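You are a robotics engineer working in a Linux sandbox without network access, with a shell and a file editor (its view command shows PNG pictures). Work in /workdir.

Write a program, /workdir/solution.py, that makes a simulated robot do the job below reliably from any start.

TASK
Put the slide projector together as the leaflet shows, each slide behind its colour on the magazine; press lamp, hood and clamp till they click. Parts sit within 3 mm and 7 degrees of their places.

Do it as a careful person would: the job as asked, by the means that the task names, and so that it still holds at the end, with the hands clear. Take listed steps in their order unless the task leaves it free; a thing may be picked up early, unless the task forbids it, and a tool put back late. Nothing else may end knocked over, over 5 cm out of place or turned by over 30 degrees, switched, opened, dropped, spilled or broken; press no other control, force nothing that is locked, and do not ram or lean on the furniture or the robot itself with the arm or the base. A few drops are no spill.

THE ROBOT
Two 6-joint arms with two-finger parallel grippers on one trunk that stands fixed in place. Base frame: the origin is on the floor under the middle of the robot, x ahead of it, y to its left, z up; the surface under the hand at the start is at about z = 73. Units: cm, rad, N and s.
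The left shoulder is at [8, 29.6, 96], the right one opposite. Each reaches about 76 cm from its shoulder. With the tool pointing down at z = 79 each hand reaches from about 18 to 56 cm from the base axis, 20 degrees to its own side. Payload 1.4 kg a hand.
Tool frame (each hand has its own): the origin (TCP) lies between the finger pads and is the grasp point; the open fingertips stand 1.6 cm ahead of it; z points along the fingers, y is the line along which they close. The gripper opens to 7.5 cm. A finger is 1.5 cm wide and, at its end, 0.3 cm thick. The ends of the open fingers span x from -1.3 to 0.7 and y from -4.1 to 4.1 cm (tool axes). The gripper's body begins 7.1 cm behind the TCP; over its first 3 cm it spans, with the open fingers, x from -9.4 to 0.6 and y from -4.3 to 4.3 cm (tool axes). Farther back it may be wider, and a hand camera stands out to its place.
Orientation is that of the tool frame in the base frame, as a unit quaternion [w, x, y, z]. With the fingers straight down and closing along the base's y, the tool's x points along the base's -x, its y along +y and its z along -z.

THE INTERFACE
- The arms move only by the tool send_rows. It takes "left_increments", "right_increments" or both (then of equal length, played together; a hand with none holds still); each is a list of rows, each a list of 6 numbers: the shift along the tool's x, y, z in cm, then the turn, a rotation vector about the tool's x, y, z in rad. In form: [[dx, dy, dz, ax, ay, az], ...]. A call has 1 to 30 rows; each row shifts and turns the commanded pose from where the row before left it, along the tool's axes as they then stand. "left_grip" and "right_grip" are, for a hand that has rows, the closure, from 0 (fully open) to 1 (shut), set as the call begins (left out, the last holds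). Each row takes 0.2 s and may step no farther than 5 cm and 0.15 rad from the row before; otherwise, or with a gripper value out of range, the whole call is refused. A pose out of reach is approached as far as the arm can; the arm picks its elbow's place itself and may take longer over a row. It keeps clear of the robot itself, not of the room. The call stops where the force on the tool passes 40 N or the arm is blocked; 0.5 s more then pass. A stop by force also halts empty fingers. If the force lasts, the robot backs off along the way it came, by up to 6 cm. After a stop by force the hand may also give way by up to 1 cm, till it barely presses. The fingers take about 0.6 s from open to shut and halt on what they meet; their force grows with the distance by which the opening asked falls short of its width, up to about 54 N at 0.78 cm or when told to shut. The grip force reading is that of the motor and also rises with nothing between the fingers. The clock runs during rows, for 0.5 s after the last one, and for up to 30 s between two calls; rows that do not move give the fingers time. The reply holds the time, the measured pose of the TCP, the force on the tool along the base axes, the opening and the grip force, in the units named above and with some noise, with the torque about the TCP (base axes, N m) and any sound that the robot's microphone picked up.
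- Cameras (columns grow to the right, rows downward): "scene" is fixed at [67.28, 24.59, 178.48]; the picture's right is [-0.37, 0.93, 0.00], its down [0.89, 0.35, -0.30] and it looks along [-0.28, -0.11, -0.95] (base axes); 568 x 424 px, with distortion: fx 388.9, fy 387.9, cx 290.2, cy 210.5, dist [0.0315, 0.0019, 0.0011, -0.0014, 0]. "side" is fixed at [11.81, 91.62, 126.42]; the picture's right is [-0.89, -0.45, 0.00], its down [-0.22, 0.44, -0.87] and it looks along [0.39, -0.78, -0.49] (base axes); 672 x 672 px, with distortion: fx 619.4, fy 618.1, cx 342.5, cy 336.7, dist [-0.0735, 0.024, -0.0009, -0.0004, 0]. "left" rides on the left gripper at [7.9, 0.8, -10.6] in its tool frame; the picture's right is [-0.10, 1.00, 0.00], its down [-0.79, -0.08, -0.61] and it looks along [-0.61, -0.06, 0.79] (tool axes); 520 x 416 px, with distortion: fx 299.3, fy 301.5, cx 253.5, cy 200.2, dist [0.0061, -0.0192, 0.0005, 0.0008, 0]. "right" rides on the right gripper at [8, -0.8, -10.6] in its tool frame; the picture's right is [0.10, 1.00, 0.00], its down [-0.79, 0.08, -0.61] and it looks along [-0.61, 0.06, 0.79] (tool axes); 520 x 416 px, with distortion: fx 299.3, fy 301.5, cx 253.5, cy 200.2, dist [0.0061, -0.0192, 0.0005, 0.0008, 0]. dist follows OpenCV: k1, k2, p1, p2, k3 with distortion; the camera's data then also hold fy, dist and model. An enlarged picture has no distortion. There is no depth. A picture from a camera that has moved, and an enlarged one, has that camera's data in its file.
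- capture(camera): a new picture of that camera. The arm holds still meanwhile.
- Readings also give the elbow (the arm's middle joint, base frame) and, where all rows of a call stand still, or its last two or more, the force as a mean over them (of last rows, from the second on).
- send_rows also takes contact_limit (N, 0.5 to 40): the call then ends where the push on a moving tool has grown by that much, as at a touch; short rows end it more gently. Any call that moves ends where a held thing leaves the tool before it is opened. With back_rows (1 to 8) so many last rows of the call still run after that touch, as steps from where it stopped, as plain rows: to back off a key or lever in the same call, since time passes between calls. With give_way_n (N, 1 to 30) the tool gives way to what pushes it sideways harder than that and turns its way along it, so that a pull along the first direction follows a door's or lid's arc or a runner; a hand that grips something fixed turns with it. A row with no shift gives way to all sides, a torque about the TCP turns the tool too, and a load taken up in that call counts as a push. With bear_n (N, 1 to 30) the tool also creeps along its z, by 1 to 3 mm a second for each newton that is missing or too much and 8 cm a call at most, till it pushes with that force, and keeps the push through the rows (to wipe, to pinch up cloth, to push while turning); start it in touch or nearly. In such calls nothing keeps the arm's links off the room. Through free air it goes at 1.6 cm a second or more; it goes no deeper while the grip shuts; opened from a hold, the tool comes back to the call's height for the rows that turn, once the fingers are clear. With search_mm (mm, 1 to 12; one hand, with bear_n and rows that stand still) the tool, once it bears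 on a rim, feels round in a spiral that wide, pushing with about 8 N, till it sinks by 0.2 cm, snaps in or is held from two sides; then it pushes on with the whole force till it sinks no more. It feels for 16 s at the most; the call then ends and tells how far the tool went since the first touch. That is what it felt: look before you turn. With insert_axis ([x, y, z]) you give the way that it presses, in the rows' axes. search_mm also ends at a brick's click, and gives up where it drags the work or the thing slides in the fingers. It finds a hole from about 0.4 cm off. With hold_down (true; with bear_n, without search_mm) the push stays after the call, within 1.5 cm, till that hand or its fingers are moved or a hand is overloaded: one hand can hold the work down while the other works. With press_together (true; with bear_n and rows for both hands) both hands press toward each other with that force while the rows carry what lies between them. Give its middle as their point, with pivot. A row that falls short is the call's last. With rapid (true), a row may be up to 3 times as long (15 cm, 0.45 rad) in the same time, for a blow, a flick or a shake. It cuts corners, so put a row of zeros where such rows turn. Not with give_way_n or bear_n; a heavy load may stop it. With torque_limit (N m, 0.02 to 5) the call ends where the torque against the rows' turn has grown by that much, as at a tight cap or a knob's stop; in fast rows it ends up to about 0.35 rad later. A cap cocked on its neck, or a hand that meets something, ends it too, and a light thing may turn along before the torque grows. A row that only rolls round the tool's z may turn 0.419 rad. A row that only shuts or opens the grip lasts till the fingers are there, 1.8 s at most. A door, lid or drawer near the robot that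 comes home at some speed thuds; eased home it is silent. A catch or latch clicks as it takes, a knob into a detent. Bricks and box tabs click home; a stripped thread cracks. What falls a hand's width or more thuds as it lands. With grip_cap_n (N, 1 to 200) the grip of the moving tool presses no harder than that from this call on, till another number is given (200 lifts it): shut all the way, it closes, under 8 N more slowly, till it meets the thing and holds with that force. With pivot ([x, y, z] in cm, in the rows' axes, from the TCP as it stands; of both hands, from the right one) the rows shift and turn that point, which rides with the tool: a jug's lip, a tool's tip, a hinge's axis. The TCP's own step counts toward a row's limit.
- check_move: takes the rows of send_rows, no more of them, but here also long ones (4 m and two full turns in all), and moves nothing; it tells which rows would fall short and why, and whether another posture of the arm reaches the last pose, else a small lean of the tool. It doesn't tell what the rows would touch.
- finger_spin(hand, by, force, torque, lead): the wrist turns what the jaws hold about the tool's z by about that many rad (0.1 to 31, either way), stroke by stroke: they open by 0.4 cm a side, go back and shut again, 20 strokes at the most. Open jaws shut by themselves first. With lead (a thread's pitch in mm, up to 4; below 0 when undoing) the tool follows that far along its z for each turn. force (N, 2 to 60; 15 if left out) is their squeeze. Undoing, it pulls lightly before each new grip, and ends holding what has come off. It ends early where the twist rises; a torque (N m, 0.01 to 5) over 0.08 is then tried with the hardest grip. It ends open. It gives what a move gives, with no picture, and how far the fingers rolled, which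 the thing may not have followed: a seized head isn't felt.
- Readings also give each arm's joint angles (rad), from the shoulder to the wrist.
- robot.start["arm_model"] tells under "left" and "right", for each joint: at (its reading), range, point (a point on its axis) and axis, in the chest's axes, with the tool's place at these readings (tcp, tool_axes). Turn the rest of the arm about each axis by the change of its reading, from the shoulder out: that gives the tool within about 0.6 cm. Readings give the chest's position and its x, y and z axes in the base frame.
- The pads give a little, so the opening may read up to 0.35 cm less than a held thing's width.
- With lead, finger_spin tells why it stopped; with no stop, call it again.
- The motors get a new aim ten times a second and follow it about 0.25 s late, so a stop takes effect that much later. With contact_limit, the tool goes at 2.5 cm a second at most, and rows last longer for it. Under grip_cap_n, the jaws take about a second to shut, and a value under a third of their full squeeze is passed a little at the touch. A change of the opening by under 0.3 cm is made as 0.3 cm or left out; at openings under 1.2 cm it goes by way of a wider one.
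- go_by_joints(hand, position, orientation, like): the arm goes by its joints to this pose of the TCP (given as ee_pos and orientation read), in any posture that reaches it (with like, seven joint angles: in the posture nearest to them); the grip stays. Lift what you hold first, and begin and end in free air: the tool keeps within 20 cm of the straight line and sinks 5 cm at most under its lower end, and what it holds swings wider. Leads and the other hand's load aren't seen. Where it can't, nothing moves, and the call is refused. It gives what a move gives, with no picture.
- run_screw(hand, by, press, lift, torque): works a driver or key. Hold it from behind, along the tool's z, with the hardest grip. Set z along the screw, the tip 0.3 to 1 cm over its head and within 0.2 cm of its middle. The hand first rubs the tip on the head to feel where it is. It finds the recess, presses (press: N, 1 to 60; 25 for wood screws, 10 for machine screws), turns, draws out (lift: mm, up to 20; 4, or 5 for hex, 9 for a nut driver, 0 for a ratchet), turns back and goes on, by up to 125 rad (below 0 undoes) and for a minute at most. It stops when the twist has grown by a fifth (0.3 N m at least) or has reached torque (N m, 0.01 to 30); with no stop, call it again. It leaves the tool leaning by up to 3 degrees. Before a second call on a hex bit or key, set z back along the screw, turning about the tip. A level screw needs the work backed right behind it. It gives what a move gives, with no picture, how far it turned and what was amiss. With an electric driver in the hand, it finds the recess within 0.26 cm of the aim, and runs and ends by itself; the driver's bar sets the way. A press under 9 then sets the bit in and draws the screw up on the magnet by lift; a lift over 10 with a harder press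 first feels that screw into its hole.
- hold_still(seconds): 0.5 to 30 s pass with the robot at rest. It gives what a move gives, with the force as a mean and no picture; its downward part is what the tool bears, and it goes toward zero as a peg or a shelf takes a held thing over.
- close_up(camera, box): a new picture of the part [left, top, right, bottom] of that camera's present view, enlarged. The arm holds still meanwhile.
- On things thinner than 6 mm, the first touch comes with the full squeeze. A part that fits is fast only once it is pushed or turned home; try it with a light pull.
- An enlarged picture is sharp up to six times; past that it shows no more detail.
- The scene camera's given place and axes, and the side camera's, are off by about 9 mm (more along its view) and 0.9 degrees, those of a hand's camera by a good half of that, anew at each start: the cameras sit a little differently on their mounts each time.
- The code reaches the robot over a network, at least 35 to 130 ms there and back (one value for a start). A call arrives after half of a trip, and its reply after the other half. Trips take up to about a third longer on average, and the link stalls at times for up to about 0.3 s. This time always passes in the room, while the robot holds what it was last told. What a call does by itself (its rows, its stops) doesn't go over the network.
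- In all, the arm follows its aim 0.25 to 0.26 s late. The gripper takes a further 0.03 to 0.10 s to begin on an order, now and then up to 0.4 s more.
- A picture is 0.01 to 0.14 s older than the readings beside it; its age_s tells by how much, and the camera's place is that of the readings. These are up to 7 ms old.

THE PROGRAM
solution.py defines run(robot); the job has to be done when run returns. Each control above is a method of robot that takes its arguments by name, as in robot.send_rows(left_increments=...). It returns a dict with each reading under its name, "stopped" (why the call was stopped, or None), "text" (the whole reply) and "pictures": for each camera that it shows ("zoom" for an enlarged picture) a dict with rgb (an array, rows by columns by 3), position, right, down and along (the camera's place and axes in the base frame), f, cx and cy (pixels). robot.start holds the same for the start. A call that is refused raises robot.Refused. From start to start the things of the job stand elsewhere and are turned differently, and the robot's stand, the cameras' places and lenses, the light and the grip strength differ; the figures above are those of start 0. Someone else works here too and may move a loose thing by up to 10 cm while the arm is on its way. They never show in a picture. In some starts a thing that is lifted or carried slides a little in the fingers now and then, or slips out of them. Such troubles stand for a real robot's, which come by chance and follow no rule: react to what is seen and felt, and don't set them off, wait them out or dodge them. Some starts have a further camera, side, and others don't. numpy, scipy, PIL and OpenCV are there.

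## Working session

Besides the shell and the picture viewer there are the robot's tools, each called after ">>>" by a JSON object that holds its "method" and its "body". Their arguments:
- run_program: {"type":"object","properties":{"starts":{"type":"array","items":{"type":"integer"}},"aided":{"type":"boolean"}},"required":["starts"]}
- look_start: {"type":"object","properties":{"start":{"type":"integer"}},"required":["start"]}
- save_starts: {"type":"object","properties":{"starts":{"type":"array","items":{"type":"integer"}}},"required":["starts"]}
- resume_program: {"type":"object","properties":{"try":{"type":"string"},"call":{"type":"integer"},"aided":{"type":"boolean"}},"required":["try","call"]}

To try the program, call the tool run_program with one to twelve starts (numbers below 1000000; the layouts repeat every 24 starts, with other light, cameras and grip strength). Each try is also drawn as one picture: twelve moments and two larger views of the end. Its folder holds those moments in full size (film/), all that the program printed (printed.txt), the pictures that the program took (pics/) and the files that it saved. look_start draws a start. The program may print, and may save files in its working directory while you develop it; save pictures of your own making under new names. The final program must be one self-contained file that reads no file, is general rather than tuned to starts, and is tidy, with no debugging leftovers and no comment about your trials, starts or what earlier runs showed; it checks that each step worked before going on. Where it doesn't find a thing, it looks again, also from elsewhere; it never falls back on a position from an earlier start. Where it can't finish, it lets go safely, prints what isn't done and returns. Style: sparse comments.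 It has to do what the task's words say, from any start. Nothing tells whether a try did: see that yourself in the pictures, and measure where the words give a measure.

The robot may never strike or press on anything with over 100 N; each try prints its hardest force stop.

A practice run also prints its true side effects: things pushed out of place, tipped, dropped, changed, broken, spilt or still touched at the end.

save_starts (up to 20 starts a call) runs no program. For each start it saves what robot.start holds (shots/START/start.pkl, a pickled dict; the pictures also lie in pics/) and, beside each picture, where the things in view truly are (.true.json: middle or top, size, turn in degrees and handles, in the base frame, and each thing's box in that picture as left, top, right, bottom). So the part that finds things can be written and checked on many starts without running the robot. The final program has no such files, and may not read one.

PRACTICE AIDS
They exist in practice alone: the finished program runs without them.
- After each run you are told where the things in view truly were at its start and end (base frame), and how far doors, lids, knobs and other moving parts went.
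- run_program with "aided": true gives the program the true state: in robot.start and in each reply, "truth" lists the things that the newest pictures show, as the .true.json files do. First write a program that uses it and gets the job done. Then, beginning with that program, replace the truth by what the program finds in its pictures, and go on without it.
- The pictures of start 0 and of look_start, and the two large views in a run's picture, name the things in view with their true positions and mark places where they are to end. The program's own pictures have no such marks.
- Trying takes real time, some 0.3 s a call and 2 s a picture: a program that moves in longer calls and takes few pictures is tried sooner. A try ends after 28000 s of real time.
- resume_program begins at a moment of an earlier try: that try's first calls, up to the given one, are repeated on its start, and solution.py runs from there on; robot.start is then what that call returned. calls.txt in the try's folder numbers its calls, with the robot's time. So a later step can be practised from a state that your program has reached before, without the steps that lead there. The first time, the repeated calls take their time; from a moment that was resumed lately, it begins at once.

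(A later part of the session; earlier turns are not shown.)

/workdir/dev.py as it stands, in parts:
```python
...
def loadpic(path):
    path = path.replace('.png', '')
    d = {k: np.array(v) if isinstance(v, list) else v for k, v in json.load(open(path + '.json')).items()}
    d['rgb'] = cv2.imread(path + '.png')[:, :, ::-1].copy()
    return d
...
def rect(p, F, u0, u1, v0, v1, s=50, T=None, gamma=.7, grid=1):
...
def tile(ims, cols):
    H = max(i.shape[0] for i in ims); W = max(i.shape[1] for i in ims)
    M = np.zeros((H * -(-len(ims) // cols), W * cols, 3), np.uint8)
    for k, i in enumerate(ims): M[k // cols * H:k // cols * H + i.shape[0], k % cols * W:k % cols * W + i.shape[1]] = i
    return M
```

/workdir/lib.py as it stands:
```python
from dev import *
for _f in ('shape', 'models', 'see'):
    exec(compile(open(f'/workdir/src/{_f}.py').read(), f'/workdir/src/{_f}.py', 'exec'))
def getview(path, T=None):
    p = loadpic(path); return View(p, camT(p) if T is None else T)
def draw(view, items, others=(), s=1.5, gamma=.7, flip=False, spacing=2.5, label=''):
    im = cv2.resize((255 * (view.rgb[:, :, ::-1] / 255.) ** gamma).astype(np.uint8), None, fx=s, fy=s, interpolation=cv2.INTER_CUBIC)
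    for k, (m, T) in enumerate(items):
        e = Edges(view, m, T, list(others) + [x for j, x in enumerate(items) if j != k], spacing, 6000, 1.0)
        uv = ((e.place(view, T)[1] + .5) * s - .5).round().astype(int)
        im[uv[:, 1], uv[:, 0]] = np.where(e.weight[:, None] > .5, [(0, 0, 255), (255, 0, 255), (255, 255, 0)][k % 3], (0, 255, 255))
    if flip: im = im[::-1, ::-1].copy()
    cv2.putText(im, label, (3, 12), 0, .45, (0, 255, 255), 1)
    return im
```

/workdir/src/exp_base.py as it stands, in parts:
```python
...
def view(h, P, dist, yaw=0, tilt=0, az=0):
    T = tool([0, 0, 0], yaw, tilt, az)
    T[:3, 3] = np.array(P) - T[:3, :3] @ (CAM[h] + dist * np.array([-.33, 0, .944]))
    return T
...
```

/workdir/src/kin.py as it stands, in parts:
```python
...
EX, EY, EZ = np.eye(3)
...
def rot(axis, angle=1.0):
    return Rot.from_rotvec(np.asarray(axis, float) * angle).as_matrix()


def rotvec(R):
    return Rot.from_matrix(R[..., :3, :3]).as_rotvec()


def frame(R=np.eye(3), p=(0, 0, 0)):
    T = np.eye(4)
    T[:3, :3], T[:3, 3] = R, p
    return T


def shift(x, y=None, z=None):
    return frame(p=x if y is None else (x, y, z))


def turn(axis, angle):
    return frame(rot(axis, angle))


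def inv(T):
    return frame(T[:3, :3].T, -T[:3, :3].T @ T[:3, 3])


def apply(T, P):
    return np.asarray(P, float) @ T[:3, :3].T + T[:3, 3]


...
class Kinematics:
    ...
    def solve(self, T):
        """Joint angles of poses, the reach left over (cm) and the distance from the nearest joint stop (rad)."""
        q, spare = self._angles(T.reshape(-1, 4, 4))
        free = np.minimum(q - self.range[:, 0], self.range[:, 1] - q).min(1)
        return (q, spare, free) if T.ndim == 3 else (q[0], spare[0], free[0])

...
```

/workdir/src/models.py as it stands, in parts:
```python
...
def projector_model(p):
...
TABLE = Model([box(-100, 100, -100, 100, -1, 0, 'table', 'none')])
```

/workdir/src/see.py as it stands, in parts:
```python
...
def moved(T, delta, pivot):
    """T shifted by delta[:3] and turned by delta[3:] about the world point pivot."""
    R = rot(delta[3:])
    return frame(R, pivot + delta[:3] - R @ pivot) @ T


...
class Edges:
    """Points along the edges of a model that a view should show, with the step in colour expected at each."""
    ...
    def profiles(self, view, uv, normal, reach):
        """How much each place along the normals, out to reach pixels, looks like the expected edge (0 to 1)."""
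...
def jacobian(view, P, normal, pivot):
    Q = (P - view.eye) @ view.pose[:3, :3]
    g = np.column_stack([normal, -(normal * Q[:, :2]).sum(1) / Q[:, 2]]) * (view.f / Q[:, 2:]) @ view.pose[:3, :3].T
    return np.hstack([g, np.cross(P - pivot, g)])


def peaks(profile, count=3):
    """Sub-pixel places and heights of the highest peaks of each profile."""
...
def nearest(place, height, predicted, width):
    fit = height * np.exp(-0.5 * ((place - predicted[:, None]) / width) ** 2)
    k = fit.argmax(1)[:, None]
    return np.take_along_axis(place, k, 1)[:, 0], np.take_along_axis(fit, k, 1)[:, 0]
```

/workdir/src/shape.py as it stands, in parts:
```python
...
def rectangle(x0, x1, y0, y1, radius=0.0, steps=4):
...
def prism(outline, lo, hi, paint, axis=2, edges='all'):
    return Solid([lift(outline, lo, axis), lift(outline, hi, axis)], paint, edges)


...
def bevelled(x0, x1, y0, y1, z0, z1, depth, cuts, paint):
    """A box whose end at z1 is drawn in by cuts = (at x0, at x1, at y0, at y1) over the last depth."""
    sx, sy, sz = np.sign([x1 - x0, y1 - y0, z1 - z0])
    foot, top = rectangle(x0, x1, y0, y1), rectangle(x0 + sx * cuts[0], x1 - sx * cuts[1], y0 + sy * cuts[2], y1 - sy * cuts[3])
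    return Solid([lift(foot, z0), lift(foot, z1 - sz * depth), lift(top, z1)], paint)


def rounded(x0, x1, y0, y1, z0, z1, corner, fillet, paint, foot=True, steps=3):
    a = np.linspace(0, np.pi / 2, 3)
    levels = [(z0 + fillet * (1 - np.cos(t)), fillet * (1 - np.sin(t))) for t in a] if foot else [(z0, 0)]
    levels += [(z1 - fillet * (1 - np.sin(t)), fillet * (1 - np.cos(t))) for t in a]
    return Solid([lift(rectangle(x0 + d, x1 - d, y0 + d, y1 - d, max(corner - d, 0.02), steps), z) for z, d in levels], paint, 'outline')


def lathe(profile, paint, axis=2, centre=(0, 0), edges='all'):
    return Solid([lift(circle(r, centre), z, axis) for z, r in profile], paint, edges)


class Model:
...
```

View /workdir/v/a.png

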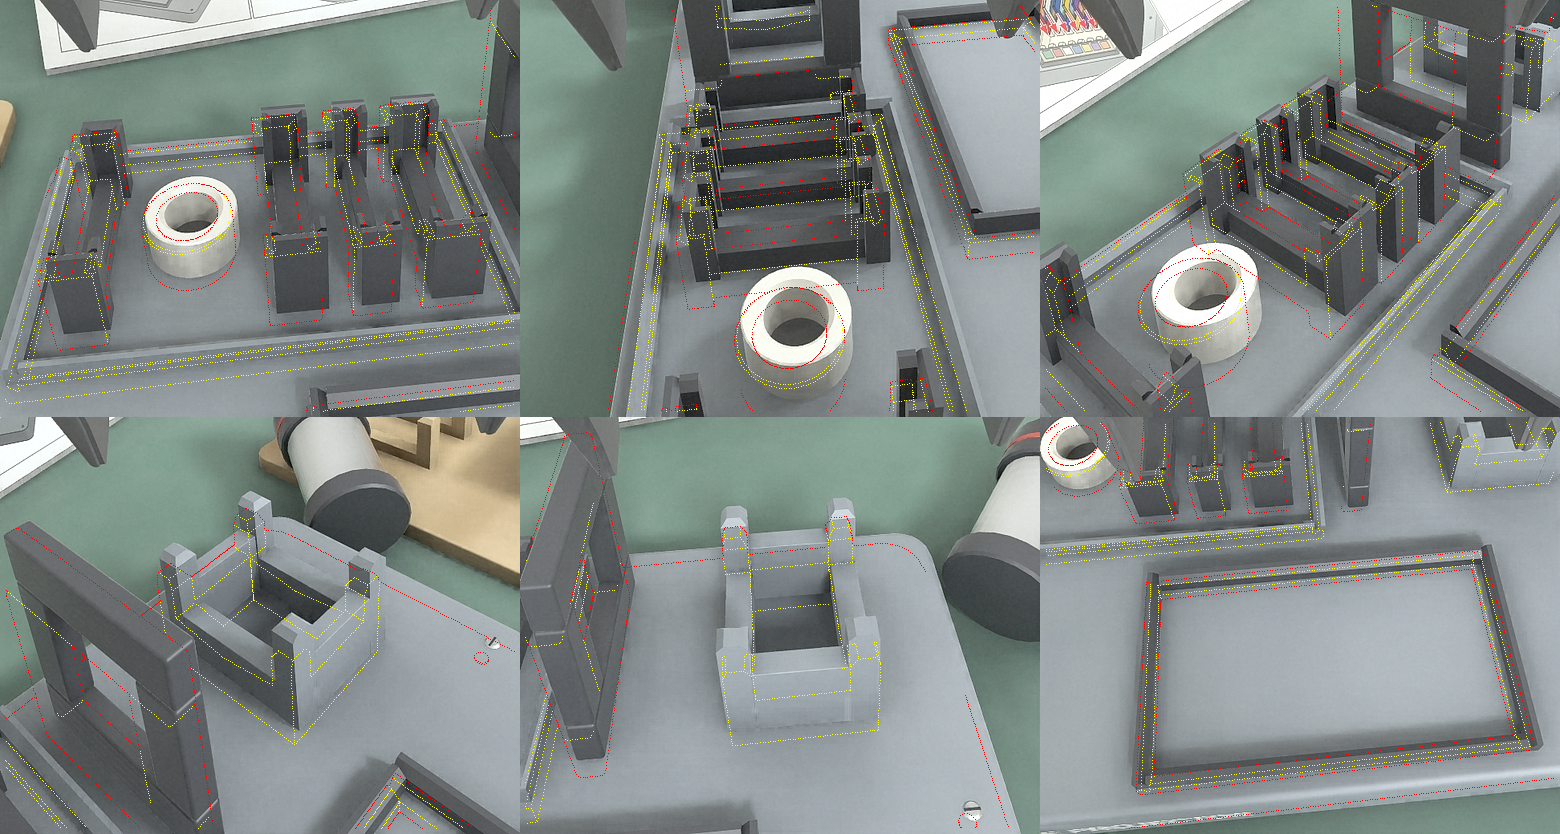

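```bash
cd /workdir; cat >> src/see.py <<'EOF'


def spread(shift_cm, turn_deg):
    """A diagonal covariance from standard deviations of position and of rotation."""
    return np.diag(np.concatenate([np.broadcast_to(shift_cm, 3), np.radians(np.broadcast_to(turn_deg, 3))]) ** 2)


class Fit:
    def __init__(self, pose, cov, support, count):
        self.pose, self.cov, self.support, self.count = pose, cov, support, count


def settle(J, place, height, weight, info, offset, delta, widths):
    """Robust linear fit of a small motion to edge candidates, narrowing as it goes."""
    for width in widths:
        found, trust = nearest(place, height, J @ delta, width)
        w = weight * trust / max(width, 1.0) ** 2
        H = (J.T * w) @ J + info
        delta = np.linalg.solve(H, (J.T * w) @ found - info @ offset)
    return delta, H, nearest(place, height, J @ delta, 1.3)[1]


def fit(view, model, T, cov, others=(), pivot=None, start=None, rounds=3, search=True, spacing=5.0):
    """Pose of a model from its edges in a view, given a guess T with covariance cov (shift, then turn about pivot)."""
    pivot = apply(T, model.centre) if pivot is None else pivot
    info, rng = np.linalg.inv(cov), np.random.default_rng(0)
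    now = T if start is None else start
    result = Fit(now, cov, 0.0, 0)
    for step in range(rounds):
        edges = Edges(view, model, now, others, spacing)
        if len(edges.index) < 12:
            break
        centre = apply(now @ inv(T), pivot)
        offset = np.concatenate([centre - pivot, rotvec(now @ inv(T))])
        P, uv, normal = edges.place(view, now)
        J = jacobian(view, P, normal, centre)
        weight = edges.weight * min(1.0, 250 / edges.weight.sum()) * 1.5
        if step == 0 and search:
            sigma = np.percentile(np.sqrt(((J @ cov) * J).sum(1)), 80)
            reach = int(np.clip(3 * sigma, 5, 48))
            profile = edges.profiles(view, uv, normal, reach)
            place, height = peaks(profile, 3 + reach // 5)
            width = float(np.clip(sigma / 5, 1.2, 3.0))
            wide = gaussian_filter1d(maximum_filter1d(profile, 2 * int(width) + 1, axis=1), width * 0.7, axis=1)
            wide = (wide - wide.mean(1, keepdims=True)) * edges.weight[:, None]
            some = np.linspace(0, len(J) - 1, min(len(J), 300)).astype(int)
            tries = rng.multivariate_normal(np.zeros(6), cov, 1500) * rng.uniform(0.3, 1.5, (1500, 1))
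            for scale in (0.25, 0.0):
                at = np.clip(np.rint(tries @ J[some].T).astype(int) + reach, 0, 2 * reach)
                best = tries[np.argsort(-wide[some, at].sum(1))[:30 if scale else 8]]
                tries = np.vstack([best, np.repeat(best, 30, 0) + scale * rng.multivariate_normal(np.zeros(6), cov, 30 * len(best))])
            found = [settle(J, place, height, weight, info, offset, d, (1.6 * width, 1.2 * width, width, 1.5, 1.2)) for d in [np.zeros(6), *best]]
            delta, H, trust = max(found, key=lambda x: weight @ x[2] - 0.5 * (x[0] + offset) @ info @ (x[0] + offset))
        else:
            place, height = peaks(edges.profiles(view, uv, normal, 6))
            delta, H, trust = settle(J, place, height, weight, info, offset, np.zeros(6), (2.5, 2.0, 1.5, 1.2, 1.0, 1.0))
        now = moved(now, delta, centre)
        result = Fit(now, np.linalg.inv(H), float(edges.weight @ trust / edges.weight.sum()), len(J))
        if step and np.abs(J @ delta).max() < 1.0:
            break
    return result
EOF
cat > ba.py <<'EOF'
from lib import *
def bundle(build, p, views, poses, others, free, iters=6, widths=(4,3,2.5,2,1.5,1.2,1.0), psig=.3, verbose=True, spacing=3.):
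    """views: list of View, poses: list of T. Fits params in `free` + one pose per view."""
    p = dict(p); p0 = dict(p); n = len(free)
    for it in range(iters):
        M = build(p); Ms = [build({**p, k: p[k] + .01}) for k in free]
        width = widths[min(it, len(widths) - 1)]
        data = []
        for v, T, o in zip(views, poses, others):
            e = Edges(v, M, T, o(T) if callable(o) else o, spacing, 2500)
            P, uv, nm = e.place(v, T); c = P.mean(0)
            J = jacobian(v, P, nm, c)
            Jp = np.stack([((e.place(v, T, m)[1] - uv) * nm).sum(1) / .01 for m in Ms], 1)
            pl, h = peaks(e.profiles(v, uv, nm, int(3 * width + 2)), 4)
            data.append((np.hstack([Jp, J]), pl, h, e.weight, c))
        x = np.zeros(n + 6 * len(views))
        for sub in range(5):
            H = np.diag(np.concatenate([np.full(n, 1 / psig ** 2), np.tile([1, 1, 1, 400, 400, 400.], len(views))])); g = np.zeros(len(x))
            g[:n] = [(p0[k] - p[k]) / psig ** 2 for k in free]
            sup = []
            for i, (J, pl, h, w, c) in enumerate(data):
                ix = np.r_[0:n, n + 6 * i:n + 6 * i + 6]
                f, t = nearest(pl, h, J @ x[ix], width)
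                ww = w * t / width ** 2 * .3
                H[np.ix_(ix, ix)] += (J.T * ww) @ J; g[ix] += (J.T * ww) @ f
                sup.append(w @ nearest(pl, h, J @ x[ix], 1.3)[1] / w.sum())
            x = np.linalg.solve(H, g)
        for k, d in zip(free, x): p[k] += d
        for i in range(len(views)): poses[i] = moved(poses[i], x[n + 6 * i:n + 6 * i + 6], data[i][4])
        if verbose: print(it, width, 'support', np.round(np.mean(sup), 3), np.round(np.min(sup), 2))
    sd = np.sqrt(np.diag(np.linalg.inv(H)))[:n]
    print(', '.join(f'{k}={p[k]:.3f}' + ('?' if s > .02 else '') for k, s in zip(free, sd)))
    return p, poses
EOF
cat > m_proj.py <<'EOF'
from ba import *
p=dict(P_PROJ,deck=3.0,post=2.6,gate_hi=5.2,gate_lo=1.6,cr_side=2.2,socket_h=1.5)
T0=frame(rot(EZ,np.radians(-90)),[44.5,6,73])
names=['011','016','021','025','030','034','039','044','048','054','059','065','069','074','079','084','090','095']
views=[getview(f'runs/007_start15/pics/{n}_zoom') for n in names]
oth=lambda T:[(TABLE,T)]
M=projector_model(p)
poses=[]
for v in views:
    r=fit(v,M,T0,spread(.4,1.5),oth(T0)); poses.append(r.pose); print(round(r.support,2),end=' ')
free=[k for k in p if k not in ('axis',)]
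for rep in range(2):
    p,poses=bundle(projector_model,p,views,poses,[oth]*len(views),free,iters=6,widths=(5,4,3,2.5,2,1.5),verbose=False)
    M=projector_model(p)
    rs=[fit(v,M,T,spread(.3,1.),oth(T)) for v,T in zip(views,poses)]
    poses=[r.pose for r in rs]; print([round(r.support,2) for r in rs])
pickle.dump((p,poses),open('proj1.pkl','wb'))
cv2.imwrite('v/a.png',tile([draw(views[i],[(M,poses[i])],oth(poses[i]),s=1.3,flip=True,spacing=3) for i in (0,2,3,4,5,7)],3))
EOF
time python3 m_proj.py
```

```text
0.4 0.5 0.46 0.38 0.49 0.45 0.59 0.49 0.46 0.51 0.46 0.12 0.21 0.07 0.48 0.18 0.33 0.2 deck=3.001, corner=1.209?, fillet=0.247?, mirror=-11.019, c1=-5.006, filter=-2.798, c2=-0.596, w_mirror=0.386, w_c=0.488, w_filter=0.285, wall=0.260, post=2.791, cut=0.102, cutz=0.216, half=2.579, lip=2.151, bar=0.778, socket=-8.110, socket_h=1.366, socket_r=1.411, socket_c=0.002, mouth=0.952, gate=2.609, gate_t=0.403, gate_w=3.201, gate_lo=1.494, gate_hi=5.097, gate_in=1.802, cradle=8.424, cr_xi=1.286, cr_xo=2.113, cr_yi=1.960, cr_yo=2.709, cr_side=2.279, cr_post=3.511, cr_cz=0.220, cr_cx=0.175?, cr_cx2=0.198, cr_cy=0.169, cr_v1=1.374?, cr_v0=1.383?, rim_x=-5.722, rim_a=6.765, rim_b=3.794, rim_t=0.221, rim_h=0.629, rim_c=0.223, rim_cz=0.473?, well_x=1.005, well_y=-4.810, well_a=5.718, well_b=2.898, well_t=0.407, well_h=0.708, well_c=0.219, well_cz=0.239, screw_x=12.426?, screw_y0=-7.700?, screw_y1=-1.432?, screw_r=0.221
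[0.57, 0.66, 0.65, 0.61, 0.68, 0.65, 0.74, 0.59, 0.62, 0.65, 0.59, 0.25, 0.55, 0.58, 0.61, 0.31, 0.53, 0.22]
deck=3.012, corner=1.205?, fillet=0.250?, mirror=-11.010, c1=-5.003, filter=-2.799, c2=-0.597, w_mirror=0.383, w_c=0.486, w_filter=0.283, wall=0.261, post=2.797, cut=0.105, cutz=0.203, half=2.575, lip=2.154, bar=0.779, socket=-8.107, socket_h=1.377, socket_r=1.410, socket_c=-0.002, mouth=0.949, gate=2.611, gate_t=0.402, gate_w=3.200, gate_lo=1.488, gate_hi=5.088, gate_in=1.802, cradle=8.423, cr_xi=1.285, cr_xo=2.110, cr_yi=1.958, cr_yo=2.706, cr_side=2.278, cr_post=3.504, cr_cz=0.222, cr_cx=0.184, cr_cx2=0.197, cr_cy=0.166, cr_v1=1.362?, cr_v0=1.381?, rim_x=-5.797, rim_a=6.809, rim_b=3.783, rim_t=-0.021, rim_h=0.883, rim_c=0.132, rim_cz=0.840, well_x=1.004, well_y=-4.809, well_a=5.718, well_b=2.899, well_t=0.410, well_h=0.696, well_c=0.220, well_cz=0.241, screw_x=12.421?, screw_y0=-7.700?, screw_y1=-1.431?, screw_r=0.221
[0.57, 0.65, 0.66, 0.59, 0.66, 0.64, 0.73, 0.57, 0.6, 0.61, 0.57, 0.51, 0.52, 0.58, 0.62, 0.31, 0.54, 0.21]
real	0m18.511s
user	0m30.935s
sys	0m0.870s
```

View /workdir/v/a.png

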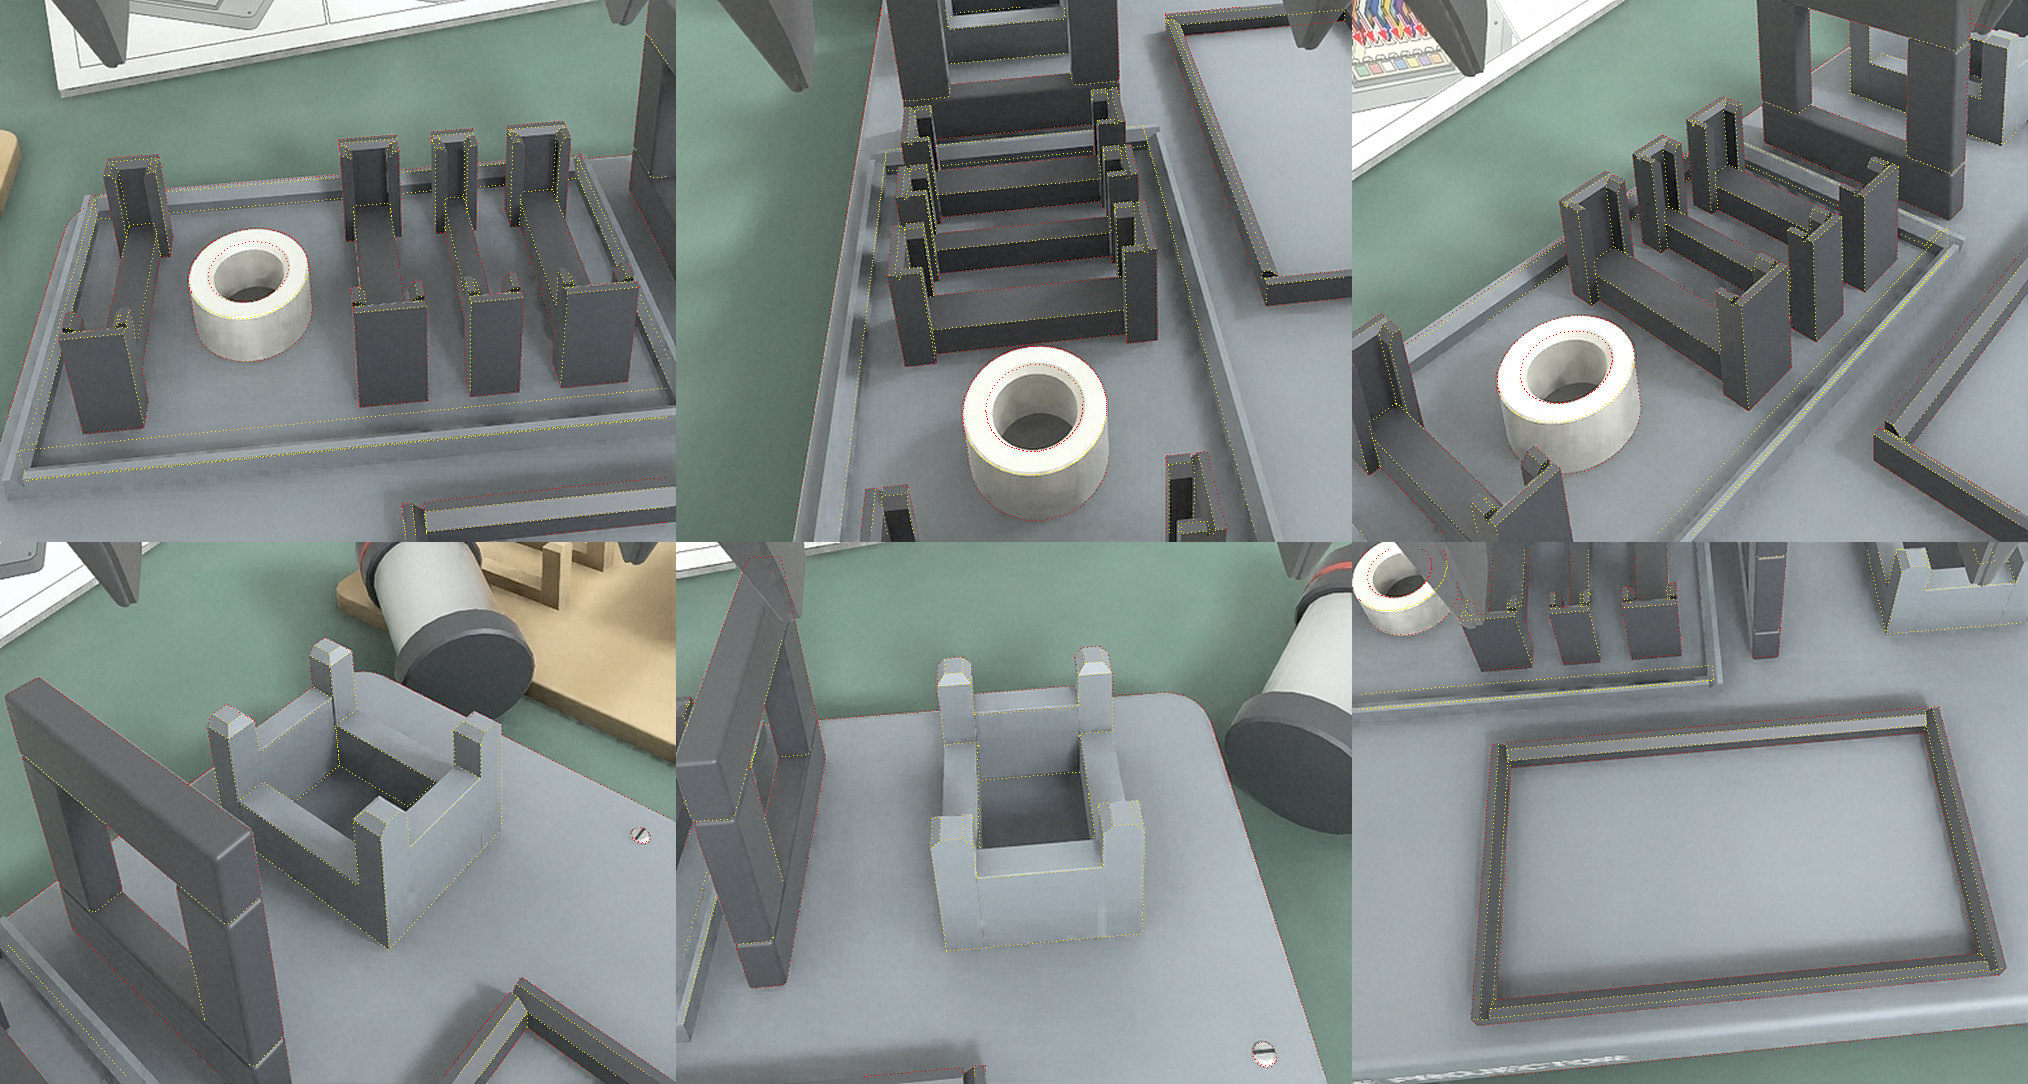

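```bash
cd /workdir; python3 - <<'EOF'
from lib import *
R='runs/008_start2/pics/'
ims=[]
def show(n,c,yaw,z,u0,u1,v0,v1,s=45):
    ims.append(rect(loadpic(R+n+'_zoom'),frame(rot(EZ,np.radians(yaw)),[c[0],c[1],z]),u0,u1,v0,v1,s))
show('006',[43.5,-33.1],-94,76.4,-10,8,-13,5)
show('007',[53.8,-29.6],-94,76.3,-7,11,-6,7)
show('008',[57.6,25.6],0,81.2,-9,9,-6,6)
cv2.imwrite('v/a.png',tile([ims[0],np.vstack([ims[1][:480],ims[2][50:480]])],2))
R='runs/005_start0/pics/'; ims=[]
show('018',[47.4,-12.6],-91,73.8,-14,14,-16,16,26)
show('019',[38.95,45.9],-93,73.8,-14,14,-7,25,26)
cv2.imwrite('v/b.png',tile(ims,2))
EOF
```

```text
(no output)
```

View /workdir/v/a.png

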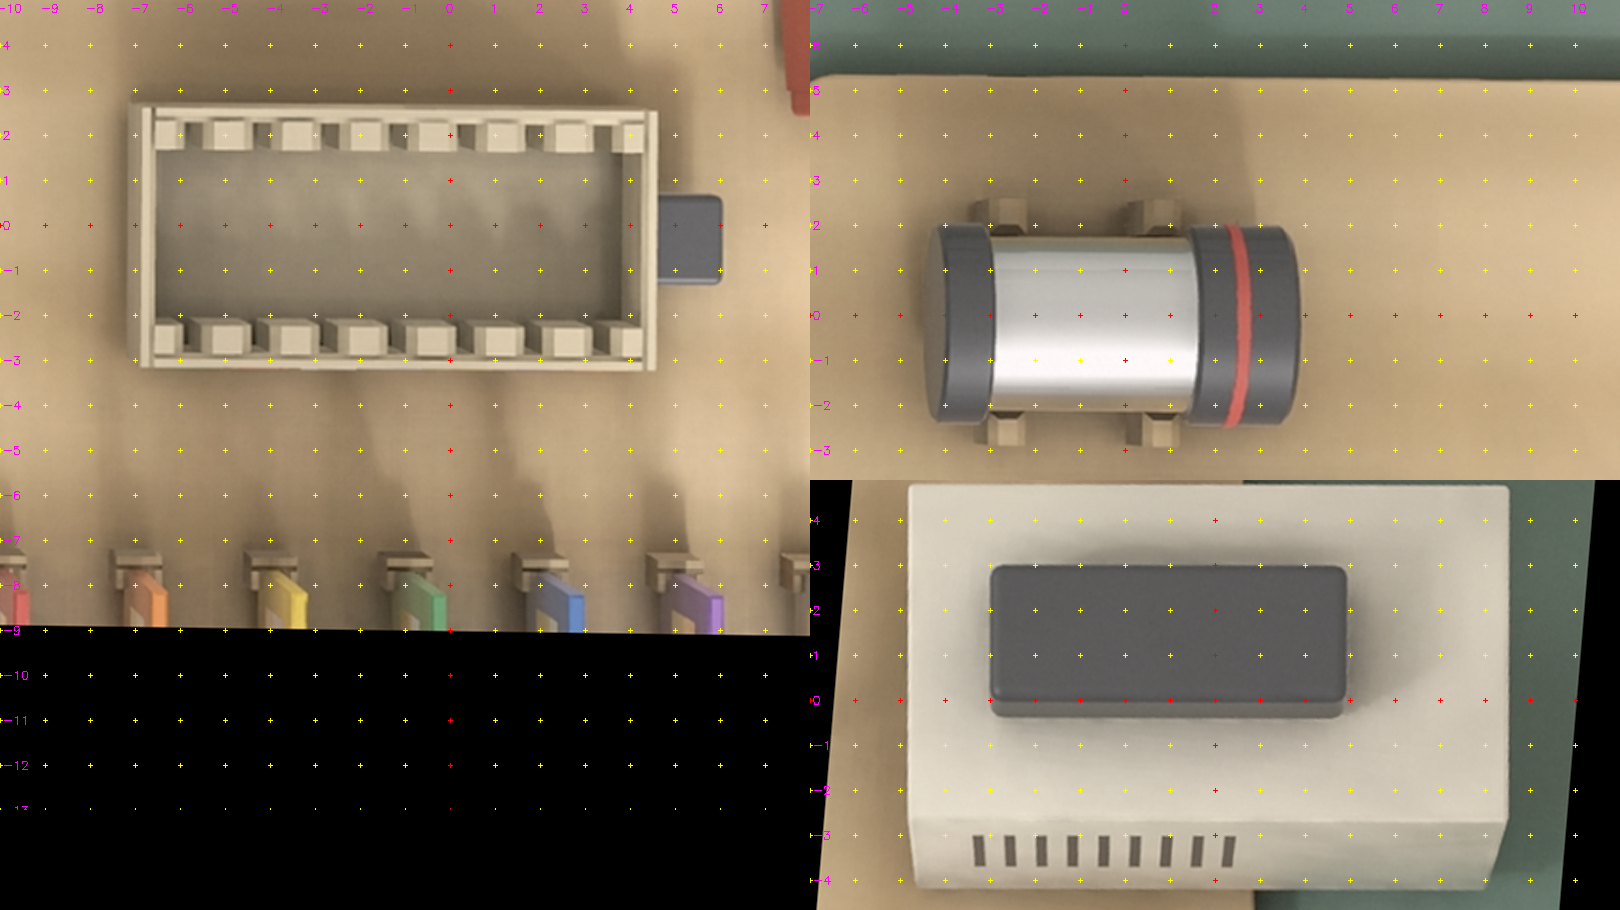

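View /workdir/v/b.png

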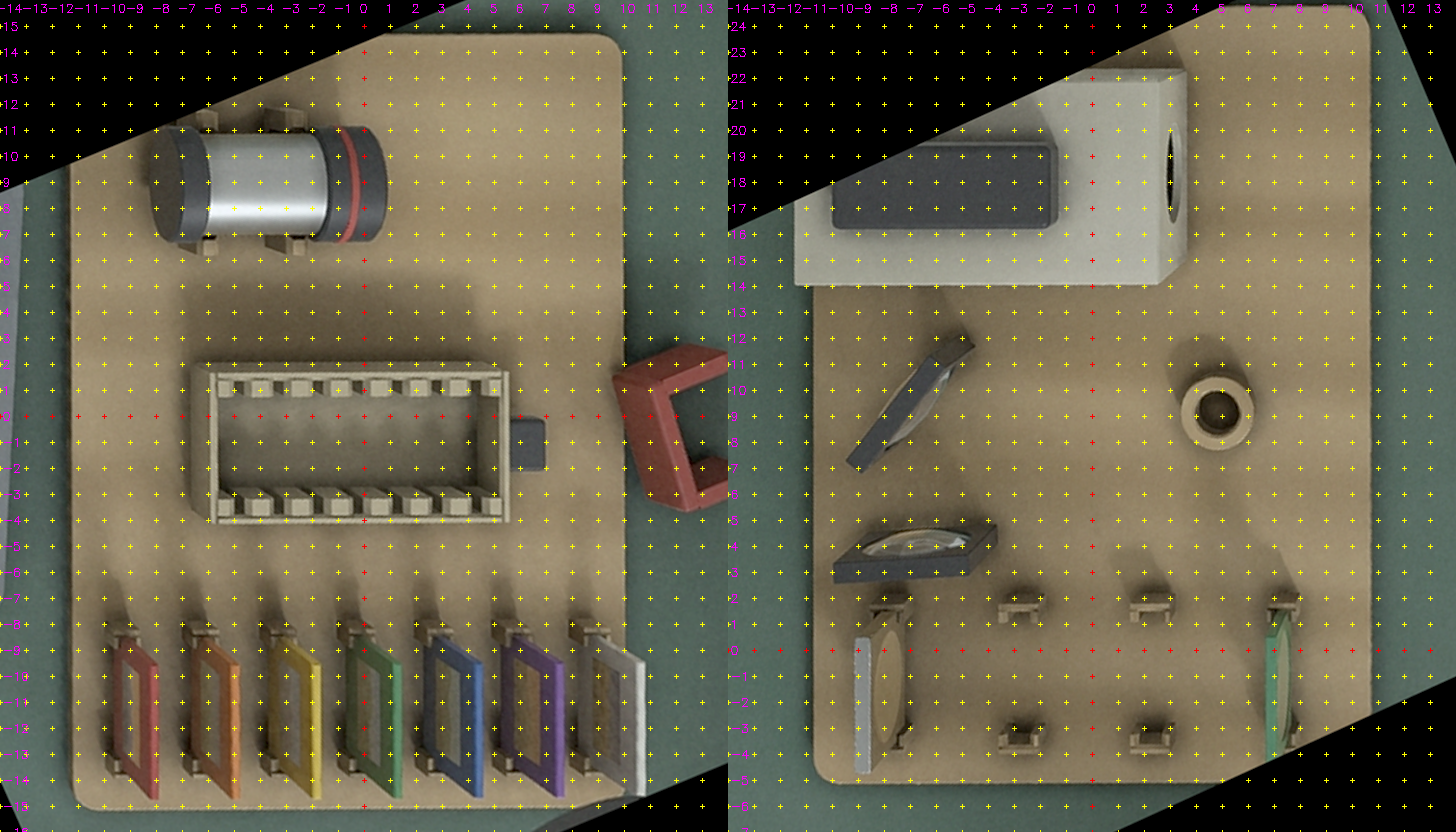

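```bash
cd /workdir; cat >> src/models.py <<'EOF'
P_PROJ = dict(deck=3.0, axis=4.0, corner=1.2, fillet=.25, mirror=-11.0, c1=-5.0, filter=-2.8, c2=-0.6, w_mirror=.38, w_c=.48, w_filter=.28, wall=.26, post=2.8, cut=.11, cutz=.2,
              half=2.58, lip=2.15, bar=.8, socket=-8.1, socket_h=1.4, socket_r=1.41, socket_c=.01, mouth=.95, gate=2.6, gate_t=.4, gate_w=3.2, gate_lo=1.5, gate_hi=5.1, gate_in=1.8,
              cradle=8.4, cr_xi=1.28, cr_xo=2.11, cr_yi=1.96, cr_yo=2.71, cr_side=2.3, cr_post=3.5, cr_cz=.22, cr_cx=.19, cr_cx2=.19, cr_cy=.17, cr_v1=1.4, cr_v0=1.4,
              rim_x=-5.7, rim_a=6.67, rim_b=3.77, rim_t=.4, rim_h=.6, rim_c=.22, rim_cz=.24, well_x=1., well_y=-4.8, well_a=5.72, well_b=2.9, well_t=.41, well_h=.7, well_c=.22, well_cz=.24,
              screw_x=12.4, screw_y0=-7.7, screw_y1=-1.43, screw_r=.22)


def magazine_model(p):
    a, b, h, t, floor = p['a'], p['b'], 2.6, p['t'], p['floor']
    out = [box(-a + t, a - t, -b + t, b - t, 0, floor, 'beige')]
    for s in (-1, 1):
        out.append(box(s * (a - p['te']), s * a, -b, b, 0, h, 'beige'))
        out.append(bevelled(-a + p['te'], a - p['te'], s * (b - t), s * b, 0, h, p['wz'], (0, 0, p['wc'], 0), 'beige'))
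        for k in range(8):
            x0, x1 = (k - 4) * p['pitch'] + p['slot'], (k - 3) * p['pitch'] - p['slot']
            x0, x1 = (-a + p['te'] if k == 0 else x0), (a - p['te'] if k == 7 else x1)
            out.append(bevelled(x0, x1, s * p['rib'], s * (b - t), floor, p['rib_h'], p['cz'], (p['c'] * (k > 0), p['c'] * (k < 7), 0, 0), 'beige'))
    out.append(rounded(a - 0.2, a + p['tab'], -p['tab_w'], p['tab_w'], p['tab0'], p['tab1'], 0.15, 0.15, 'dark'))
    for k, colour in enumerate(('green', 'red', 'white', 'blue', 'yellow', 'purple', 'orange')):
        x = (k - 3) * p['pitch']
        out.append(box(x - p['lab'], x + p['lab'], -b - 0.01, -b, p['lab0'], p['lab1'], colour))
    return Model(out)


P_MAG = dict(a=5.65, b=2.83, t=.25, te=.3, floor=.3, wz=.2, wc=.1, pitch=1.5, slot=.23, rib=1.95, rib_h=2.6, cz=.25, c=.15, tab=1.45, tab_w=1., tab0=1., tab1=2., lab=.55, lab0=1.1, lab1=2.3)


def lens_model(p):
    x0, x1 = -3.85, p['end']
    return Model([lathe([(x0, p['rr'] - p['c']), (x0 + p['c'], p['rr']), (p['x0'], p['rr'])], 'dark', 0), lathe([(p['x0'], p['rb']), (p['x1'], p['rb'])], 'steel', 0),
                  lathe([(p['x1'], p['rf']), (x1 - p['c2'], p['rf']), (x1, p['rf'] - p['c2'])], 'dark', 0), lathe([(p['s0'], p['rs']), (p['s1'], p['rs'])], 'scarlet', 0)])


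P_LENS = dict(end=3.85, rr=2.15, c=.15, c2=.15, x0=-2.7, x1=1.7, rb=1.9, rf=2.18, rs=2.2, s0=2.55, s1=2.85)


def hood_model(p):
    a, b, h = 6.6, p['b'], p['h']
    out = [box(-a, a, -b, b, 0, h, 'cream'), rounded(p['x0'], p['x1'], -p['w'], p['w'], h, p['top'], p['r'], p['r'], 'dark', foot=False)]
    out.append(lathe([(a, p['hole']), (a + 0.01, p['hole'])], 'glass', 0, (0, p['hole_z'])))
    for s in (-1, 1):
        for k in range(9):
            x = p['v0'] + k * p['vp']
            out.append(box(x - p['vw'], x + p['vw'], s * b, s * (b + 0.01), p['vz0'], p['vz1'], 'dark'))
    return Model(out)


P_HOOD = dict(b=3.7, h=7.0, x0=-4.7, x1=3.1, w=1.5, top=8.6, r=.25, hole=1.9, hole_z=3.3, v0=-5.1, vp=.7, vw=.11, vz0=2.3, vz1=5.3)


def lamp_model(p):
    return Model([lathe([(0, p['rb'] - p['cb']), (p['cb'], p['rb']), (p['z0'], p['rb'])], 'brass'), lathe([(p['z0'], p['rn']), (p['z1'], p['r']), (p['z2'], p['r'])], 'bulb', edges='outline'),
                  lathe([(p['z2'], p['r']), (p['z3'], p['r']), (p['z4'], p['r4']), (6.0, p['r5'])], 'dark', edges='outline'), lathe([(p['z2'], p['r']), (p['z2'] + .01, p['r'] + .002)], 'dark')])


P_LAMP = dict(rb=.72, cb=.12, z0=1.5, rn=.78, z1=2.0, r=1.1, z2=4.85, z3=5.3, z4=5.75, r4=.9, r5=.5)


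def clamp_model(p):
    out = [rounded(-p['a'], p['a'], -p['b'], p['b'], p['z'], p['top'], 0.15, 0.15, 'scarlet')]
    for s in (-1, 1):
        out.append(bevelled(-p['a'], p['a'], s * p['i'], s * p['o'], p['z'], 0, p['cz'], (p['cx'], p['cx'], p['ci'], 0.0), 'scarlet'))
    return Model(out)


P_CLAMP = dict(a=1.2, b=2.7, z=2.9, top=3.5, i=2.0, o=2.7, cz=.25, cx=.15, ci=.15)


def plate_model(p, paint='dark'):
    return Model([box(-p['t'], p['t'], -p['a'], p['a'], -2.5, 2.5, paint), lathe([(-p['t'] - .01, p['r']), (p['t'] + .01, p['r'])], 'glass', 0)])


def holder(x, y, half, p):
    out = []
    for s in (-1, 1):
        out.append(box(x - half - p['wall'], x + half + p['wall'], y + s * p['half'], y + s * (p['half'] + p['wall']), 0.8, p['post'], 'wood'))
        out += [box(x + t * half, x + t * (half + p['wall']), y + s * p['lip'], y + s * p['half'], 0.8, p['post'], 'wood') for t in (-1, 1)]
    return out


def tray_model(p, side):
    out = [prism(rectangle(-p['a'], p['a'], -p['b'], p['b'], p['r'], 6), 0, p['h'], 'wood')]
    if side == 'left':
        for x, half in ((-7.5, .38), (-2.5, .48), (2.5, .48), (7.5, .28)):
            out += holder(x + p['dx'], p['y'], half, p)
        out.append(lathe([(0.8, p['ring']), (p['ring_h'], p['ring'])], 'wood', centre=(p['ring_x'], p['ring_y'])))
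        out.append(lathe([(p['ring_h'], .95), (p['ring_h'] + .005, .95)], 'glass', centre=(p['ring_x'], p['ring_y'])))
    else:
        for k in range(7):
            out += holder(3.0 * (k - 3) + p['dx'], p['y'], .23, p)
        for s in (-1, 1):
            x0, x1 = p['cx'] + s * p['xi'], p['cx'] + s * p['xo']
            out.append(box(x0, x1, p['cy'] - p['yi'], p['cy'] + p['yi'], 0.8, p['bed'], 'wood'))
            out += [box(x0, x1, p['cy'] + t * p['yi'], p['cy'] + t * p['yo'], 0.8, p['top'], 'wood') for t in (-1, 1)]
    return Model(out)


P_TRAY = dict(a=10.5, b=14.75, r=1., h=.8, y=-10.7, dx=0, wall=.26, half=2.58, lip=2.15, post=2.3, ring=1.4, ring_h=2.1, ring_x=5., ring_y=-.7, cx=-4.4, cy=9.3, xi=1.3, xo=2.1, yi=1.96, yo=2.6, bed=1.4, top=3.4)
EOF
cat > m_parts.py <<'EOF'
from ba import *
R='runs/008_start2/pics/'
def Y(d): return turn(EZ,np.radians(d))
tab=[(TABLE,shift(50,0,73))]
TR=shift(33.6,-32,73)@Y(-94)@shift(0,10.7,0); TL=shift(33.2,24.4,73)@Y(-89)@shift(0,10.7,0)
trays=[(tray_model(P_TRAY,'right'),TR),(tray_model(P_TRAY,'left'),TL)]
out={}
def do(name,build,p,T0,names,show,sig=(.5,2),fixed=(),cov=None):
    views=[getview(R+f'{n}_zoom') for n in names]
    M=build(p); oth=lambda T:[(m,T@inv(T0)@t) for m,t in tab+(trays if 'tray' not in name else [])]
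    rs=[fit(v,M,T0,spread(*sig),oth(T0)) for v in views]; poses=[r.pose for r in rs]
    print(name,[round(r.support,2) for r in rs])
    for rep in range(2):
        p,poses=bundle(build,p,views,poses,[oth]*len(views),[k for k in p if k not in fixed],iters=6,widths=(6,4,3,2.5,2,1.5) if rep==0 else (3,2,1.5),verbose=False)
        M=build(p); rs=[fit(v,M,T,spread(.3,1.),oth(T)) for v,T in zip(views,poses)]; poses=[r.pose for r in rs]
    print([round(r.support,2) for r in rs])
    out[name]=(p,dict(zip(names,poses)))
    return [draw(views[i],[(M,poses[i])],oth(poses[i]),s=.9,flip=True,spacing=3,gamma=.85) for i in show]
ims=[]
ims+=do('mag',magazine_model,P_MAG,shift(43.5,-33.1,73.8)@Y(-94)@shift(-.72,0,0),['039','044','049','053','058','006'],[0,1,3],fixed=('pitch',))
ims+=do('lens',lens_model,P_LENS,shift(53.8,-29.6,76.3)@Y(-94),['063','067','072','007'],[0,1],fixed=('end',))
ims+=do('hood',hood_model,P_HOOD,shift(57.6,25.6,73.8),['097','101','107','008'],[0,1,2],fixed=('b',))
ims+=do('lamp',lamp_model,P_LAMP,shift(30,4.7,74.1)@Y(0)@turn(EY,np.pi/2)@shift(0,0,-3),['136','141','009'],[0,1],sig=(.5,5),fixed=('r',))
ims+=do('cond',plate_model,dict(t=.4,a=2.5,r=2.0),shift(39.4,22.8,76.3)@Y(-172),['111','116','121'],[0,2])
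cv2.imwrite('v/a.png',tile(ims,4))
pickle.dump(out,open('parts1.pkl','wb'))
EOF
time python3 m_parts.py
```

```text
mag [0.52, 0.46, 0.61, 0.54, 0.57, 0.59]
a=5.657, b=2.834, t=0.293, te=0.322, floor=0.372, wz=0.066?, wc=0.123, slot=0.202, rib=1.933, rib_h=2.566, cz=0.220, c=0.220, tab=1.528, tab_w=0.980, tab0=1.361?, tab1=2.337, lab=0.601, lab0=0.886, lab1=2.302
a=5.658, b=2.834, t=0.297, te=0.321, floor=0.375, wz=0.146, wc=0.129, slot=0.201, rib=1.933, rib_h=2.567, cz=0.221, c=0.220, tab=1.529, tab_w=0.980, tab0=1.360?, tab1=2.338, lab=0.600, lab0=0.885, lab1=2.300
[0.67, 0.63, 0.7, 0.64, 0.67, 0.69]
lens [0.5, 0.55, 0.6, 0.63]
rr=2.143, c=0.009, c2=0.022, x0=-2.754, x1=1.659, rb=1.914, rf=2.150, rs=2.265, s0=2.460, s1=2.748
rr=2.144, c=0.008, c2=0.022, x0=-2.755, x1=1.659, rb=1.914, rf=2.149, rs=2.265, s0=2.459, s1=2.748
[0.74, 0.63, 0.69, 0.72]
hood [0.49, 0.31, 0.44, 0.7]
h=6.675?, x0=-4.775?, x1=2.957?, w=1.448, top=8.327?, r=0.035?, hole=1.900?, hole_z=3.300?, v0=-5.075, vp=0.702, vw=0.114, vz0=2.264?, vz1=5.193?
h=6.632?, x0=-4.775?, x1=2.954?, w=1.446?, top=8.327?, r=0.035?, hole=1.900?, hole_z=3.300?, v0=-5.064?, vp=0.699, vw=0.114, vz0=2.284?, vz1=5.245?
[0.51, 0.51, 0.52, 0.81]
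lamp [0.02, 0.02, 0.44]
rb=0.730?, cb=0.114?, z0=1.516?, rn=0.845?, z1=1.777?, z2=4.894?, z3=5.354?, z4=5.739?, r4=0.910?, r5=0.497?
rb=0.731?, cb=0.115?, z0=1.515?, rn=0.811?, z1=1.631?, z2=4.903?, z3=5.386?, z4=5.729?, r4=0.887?, r5=0.485?
[0.04, 0.01, 0.47]
cond [0.23, 0.11, 0.52]
t=0.396, a=2.563?, r=2.153?
t=0.382, a=2.497?, r=2.078?
[0.71, 0.18, 0.64]
real	0m8.186s
user	0m12.092s
sys	0m0.351s
```

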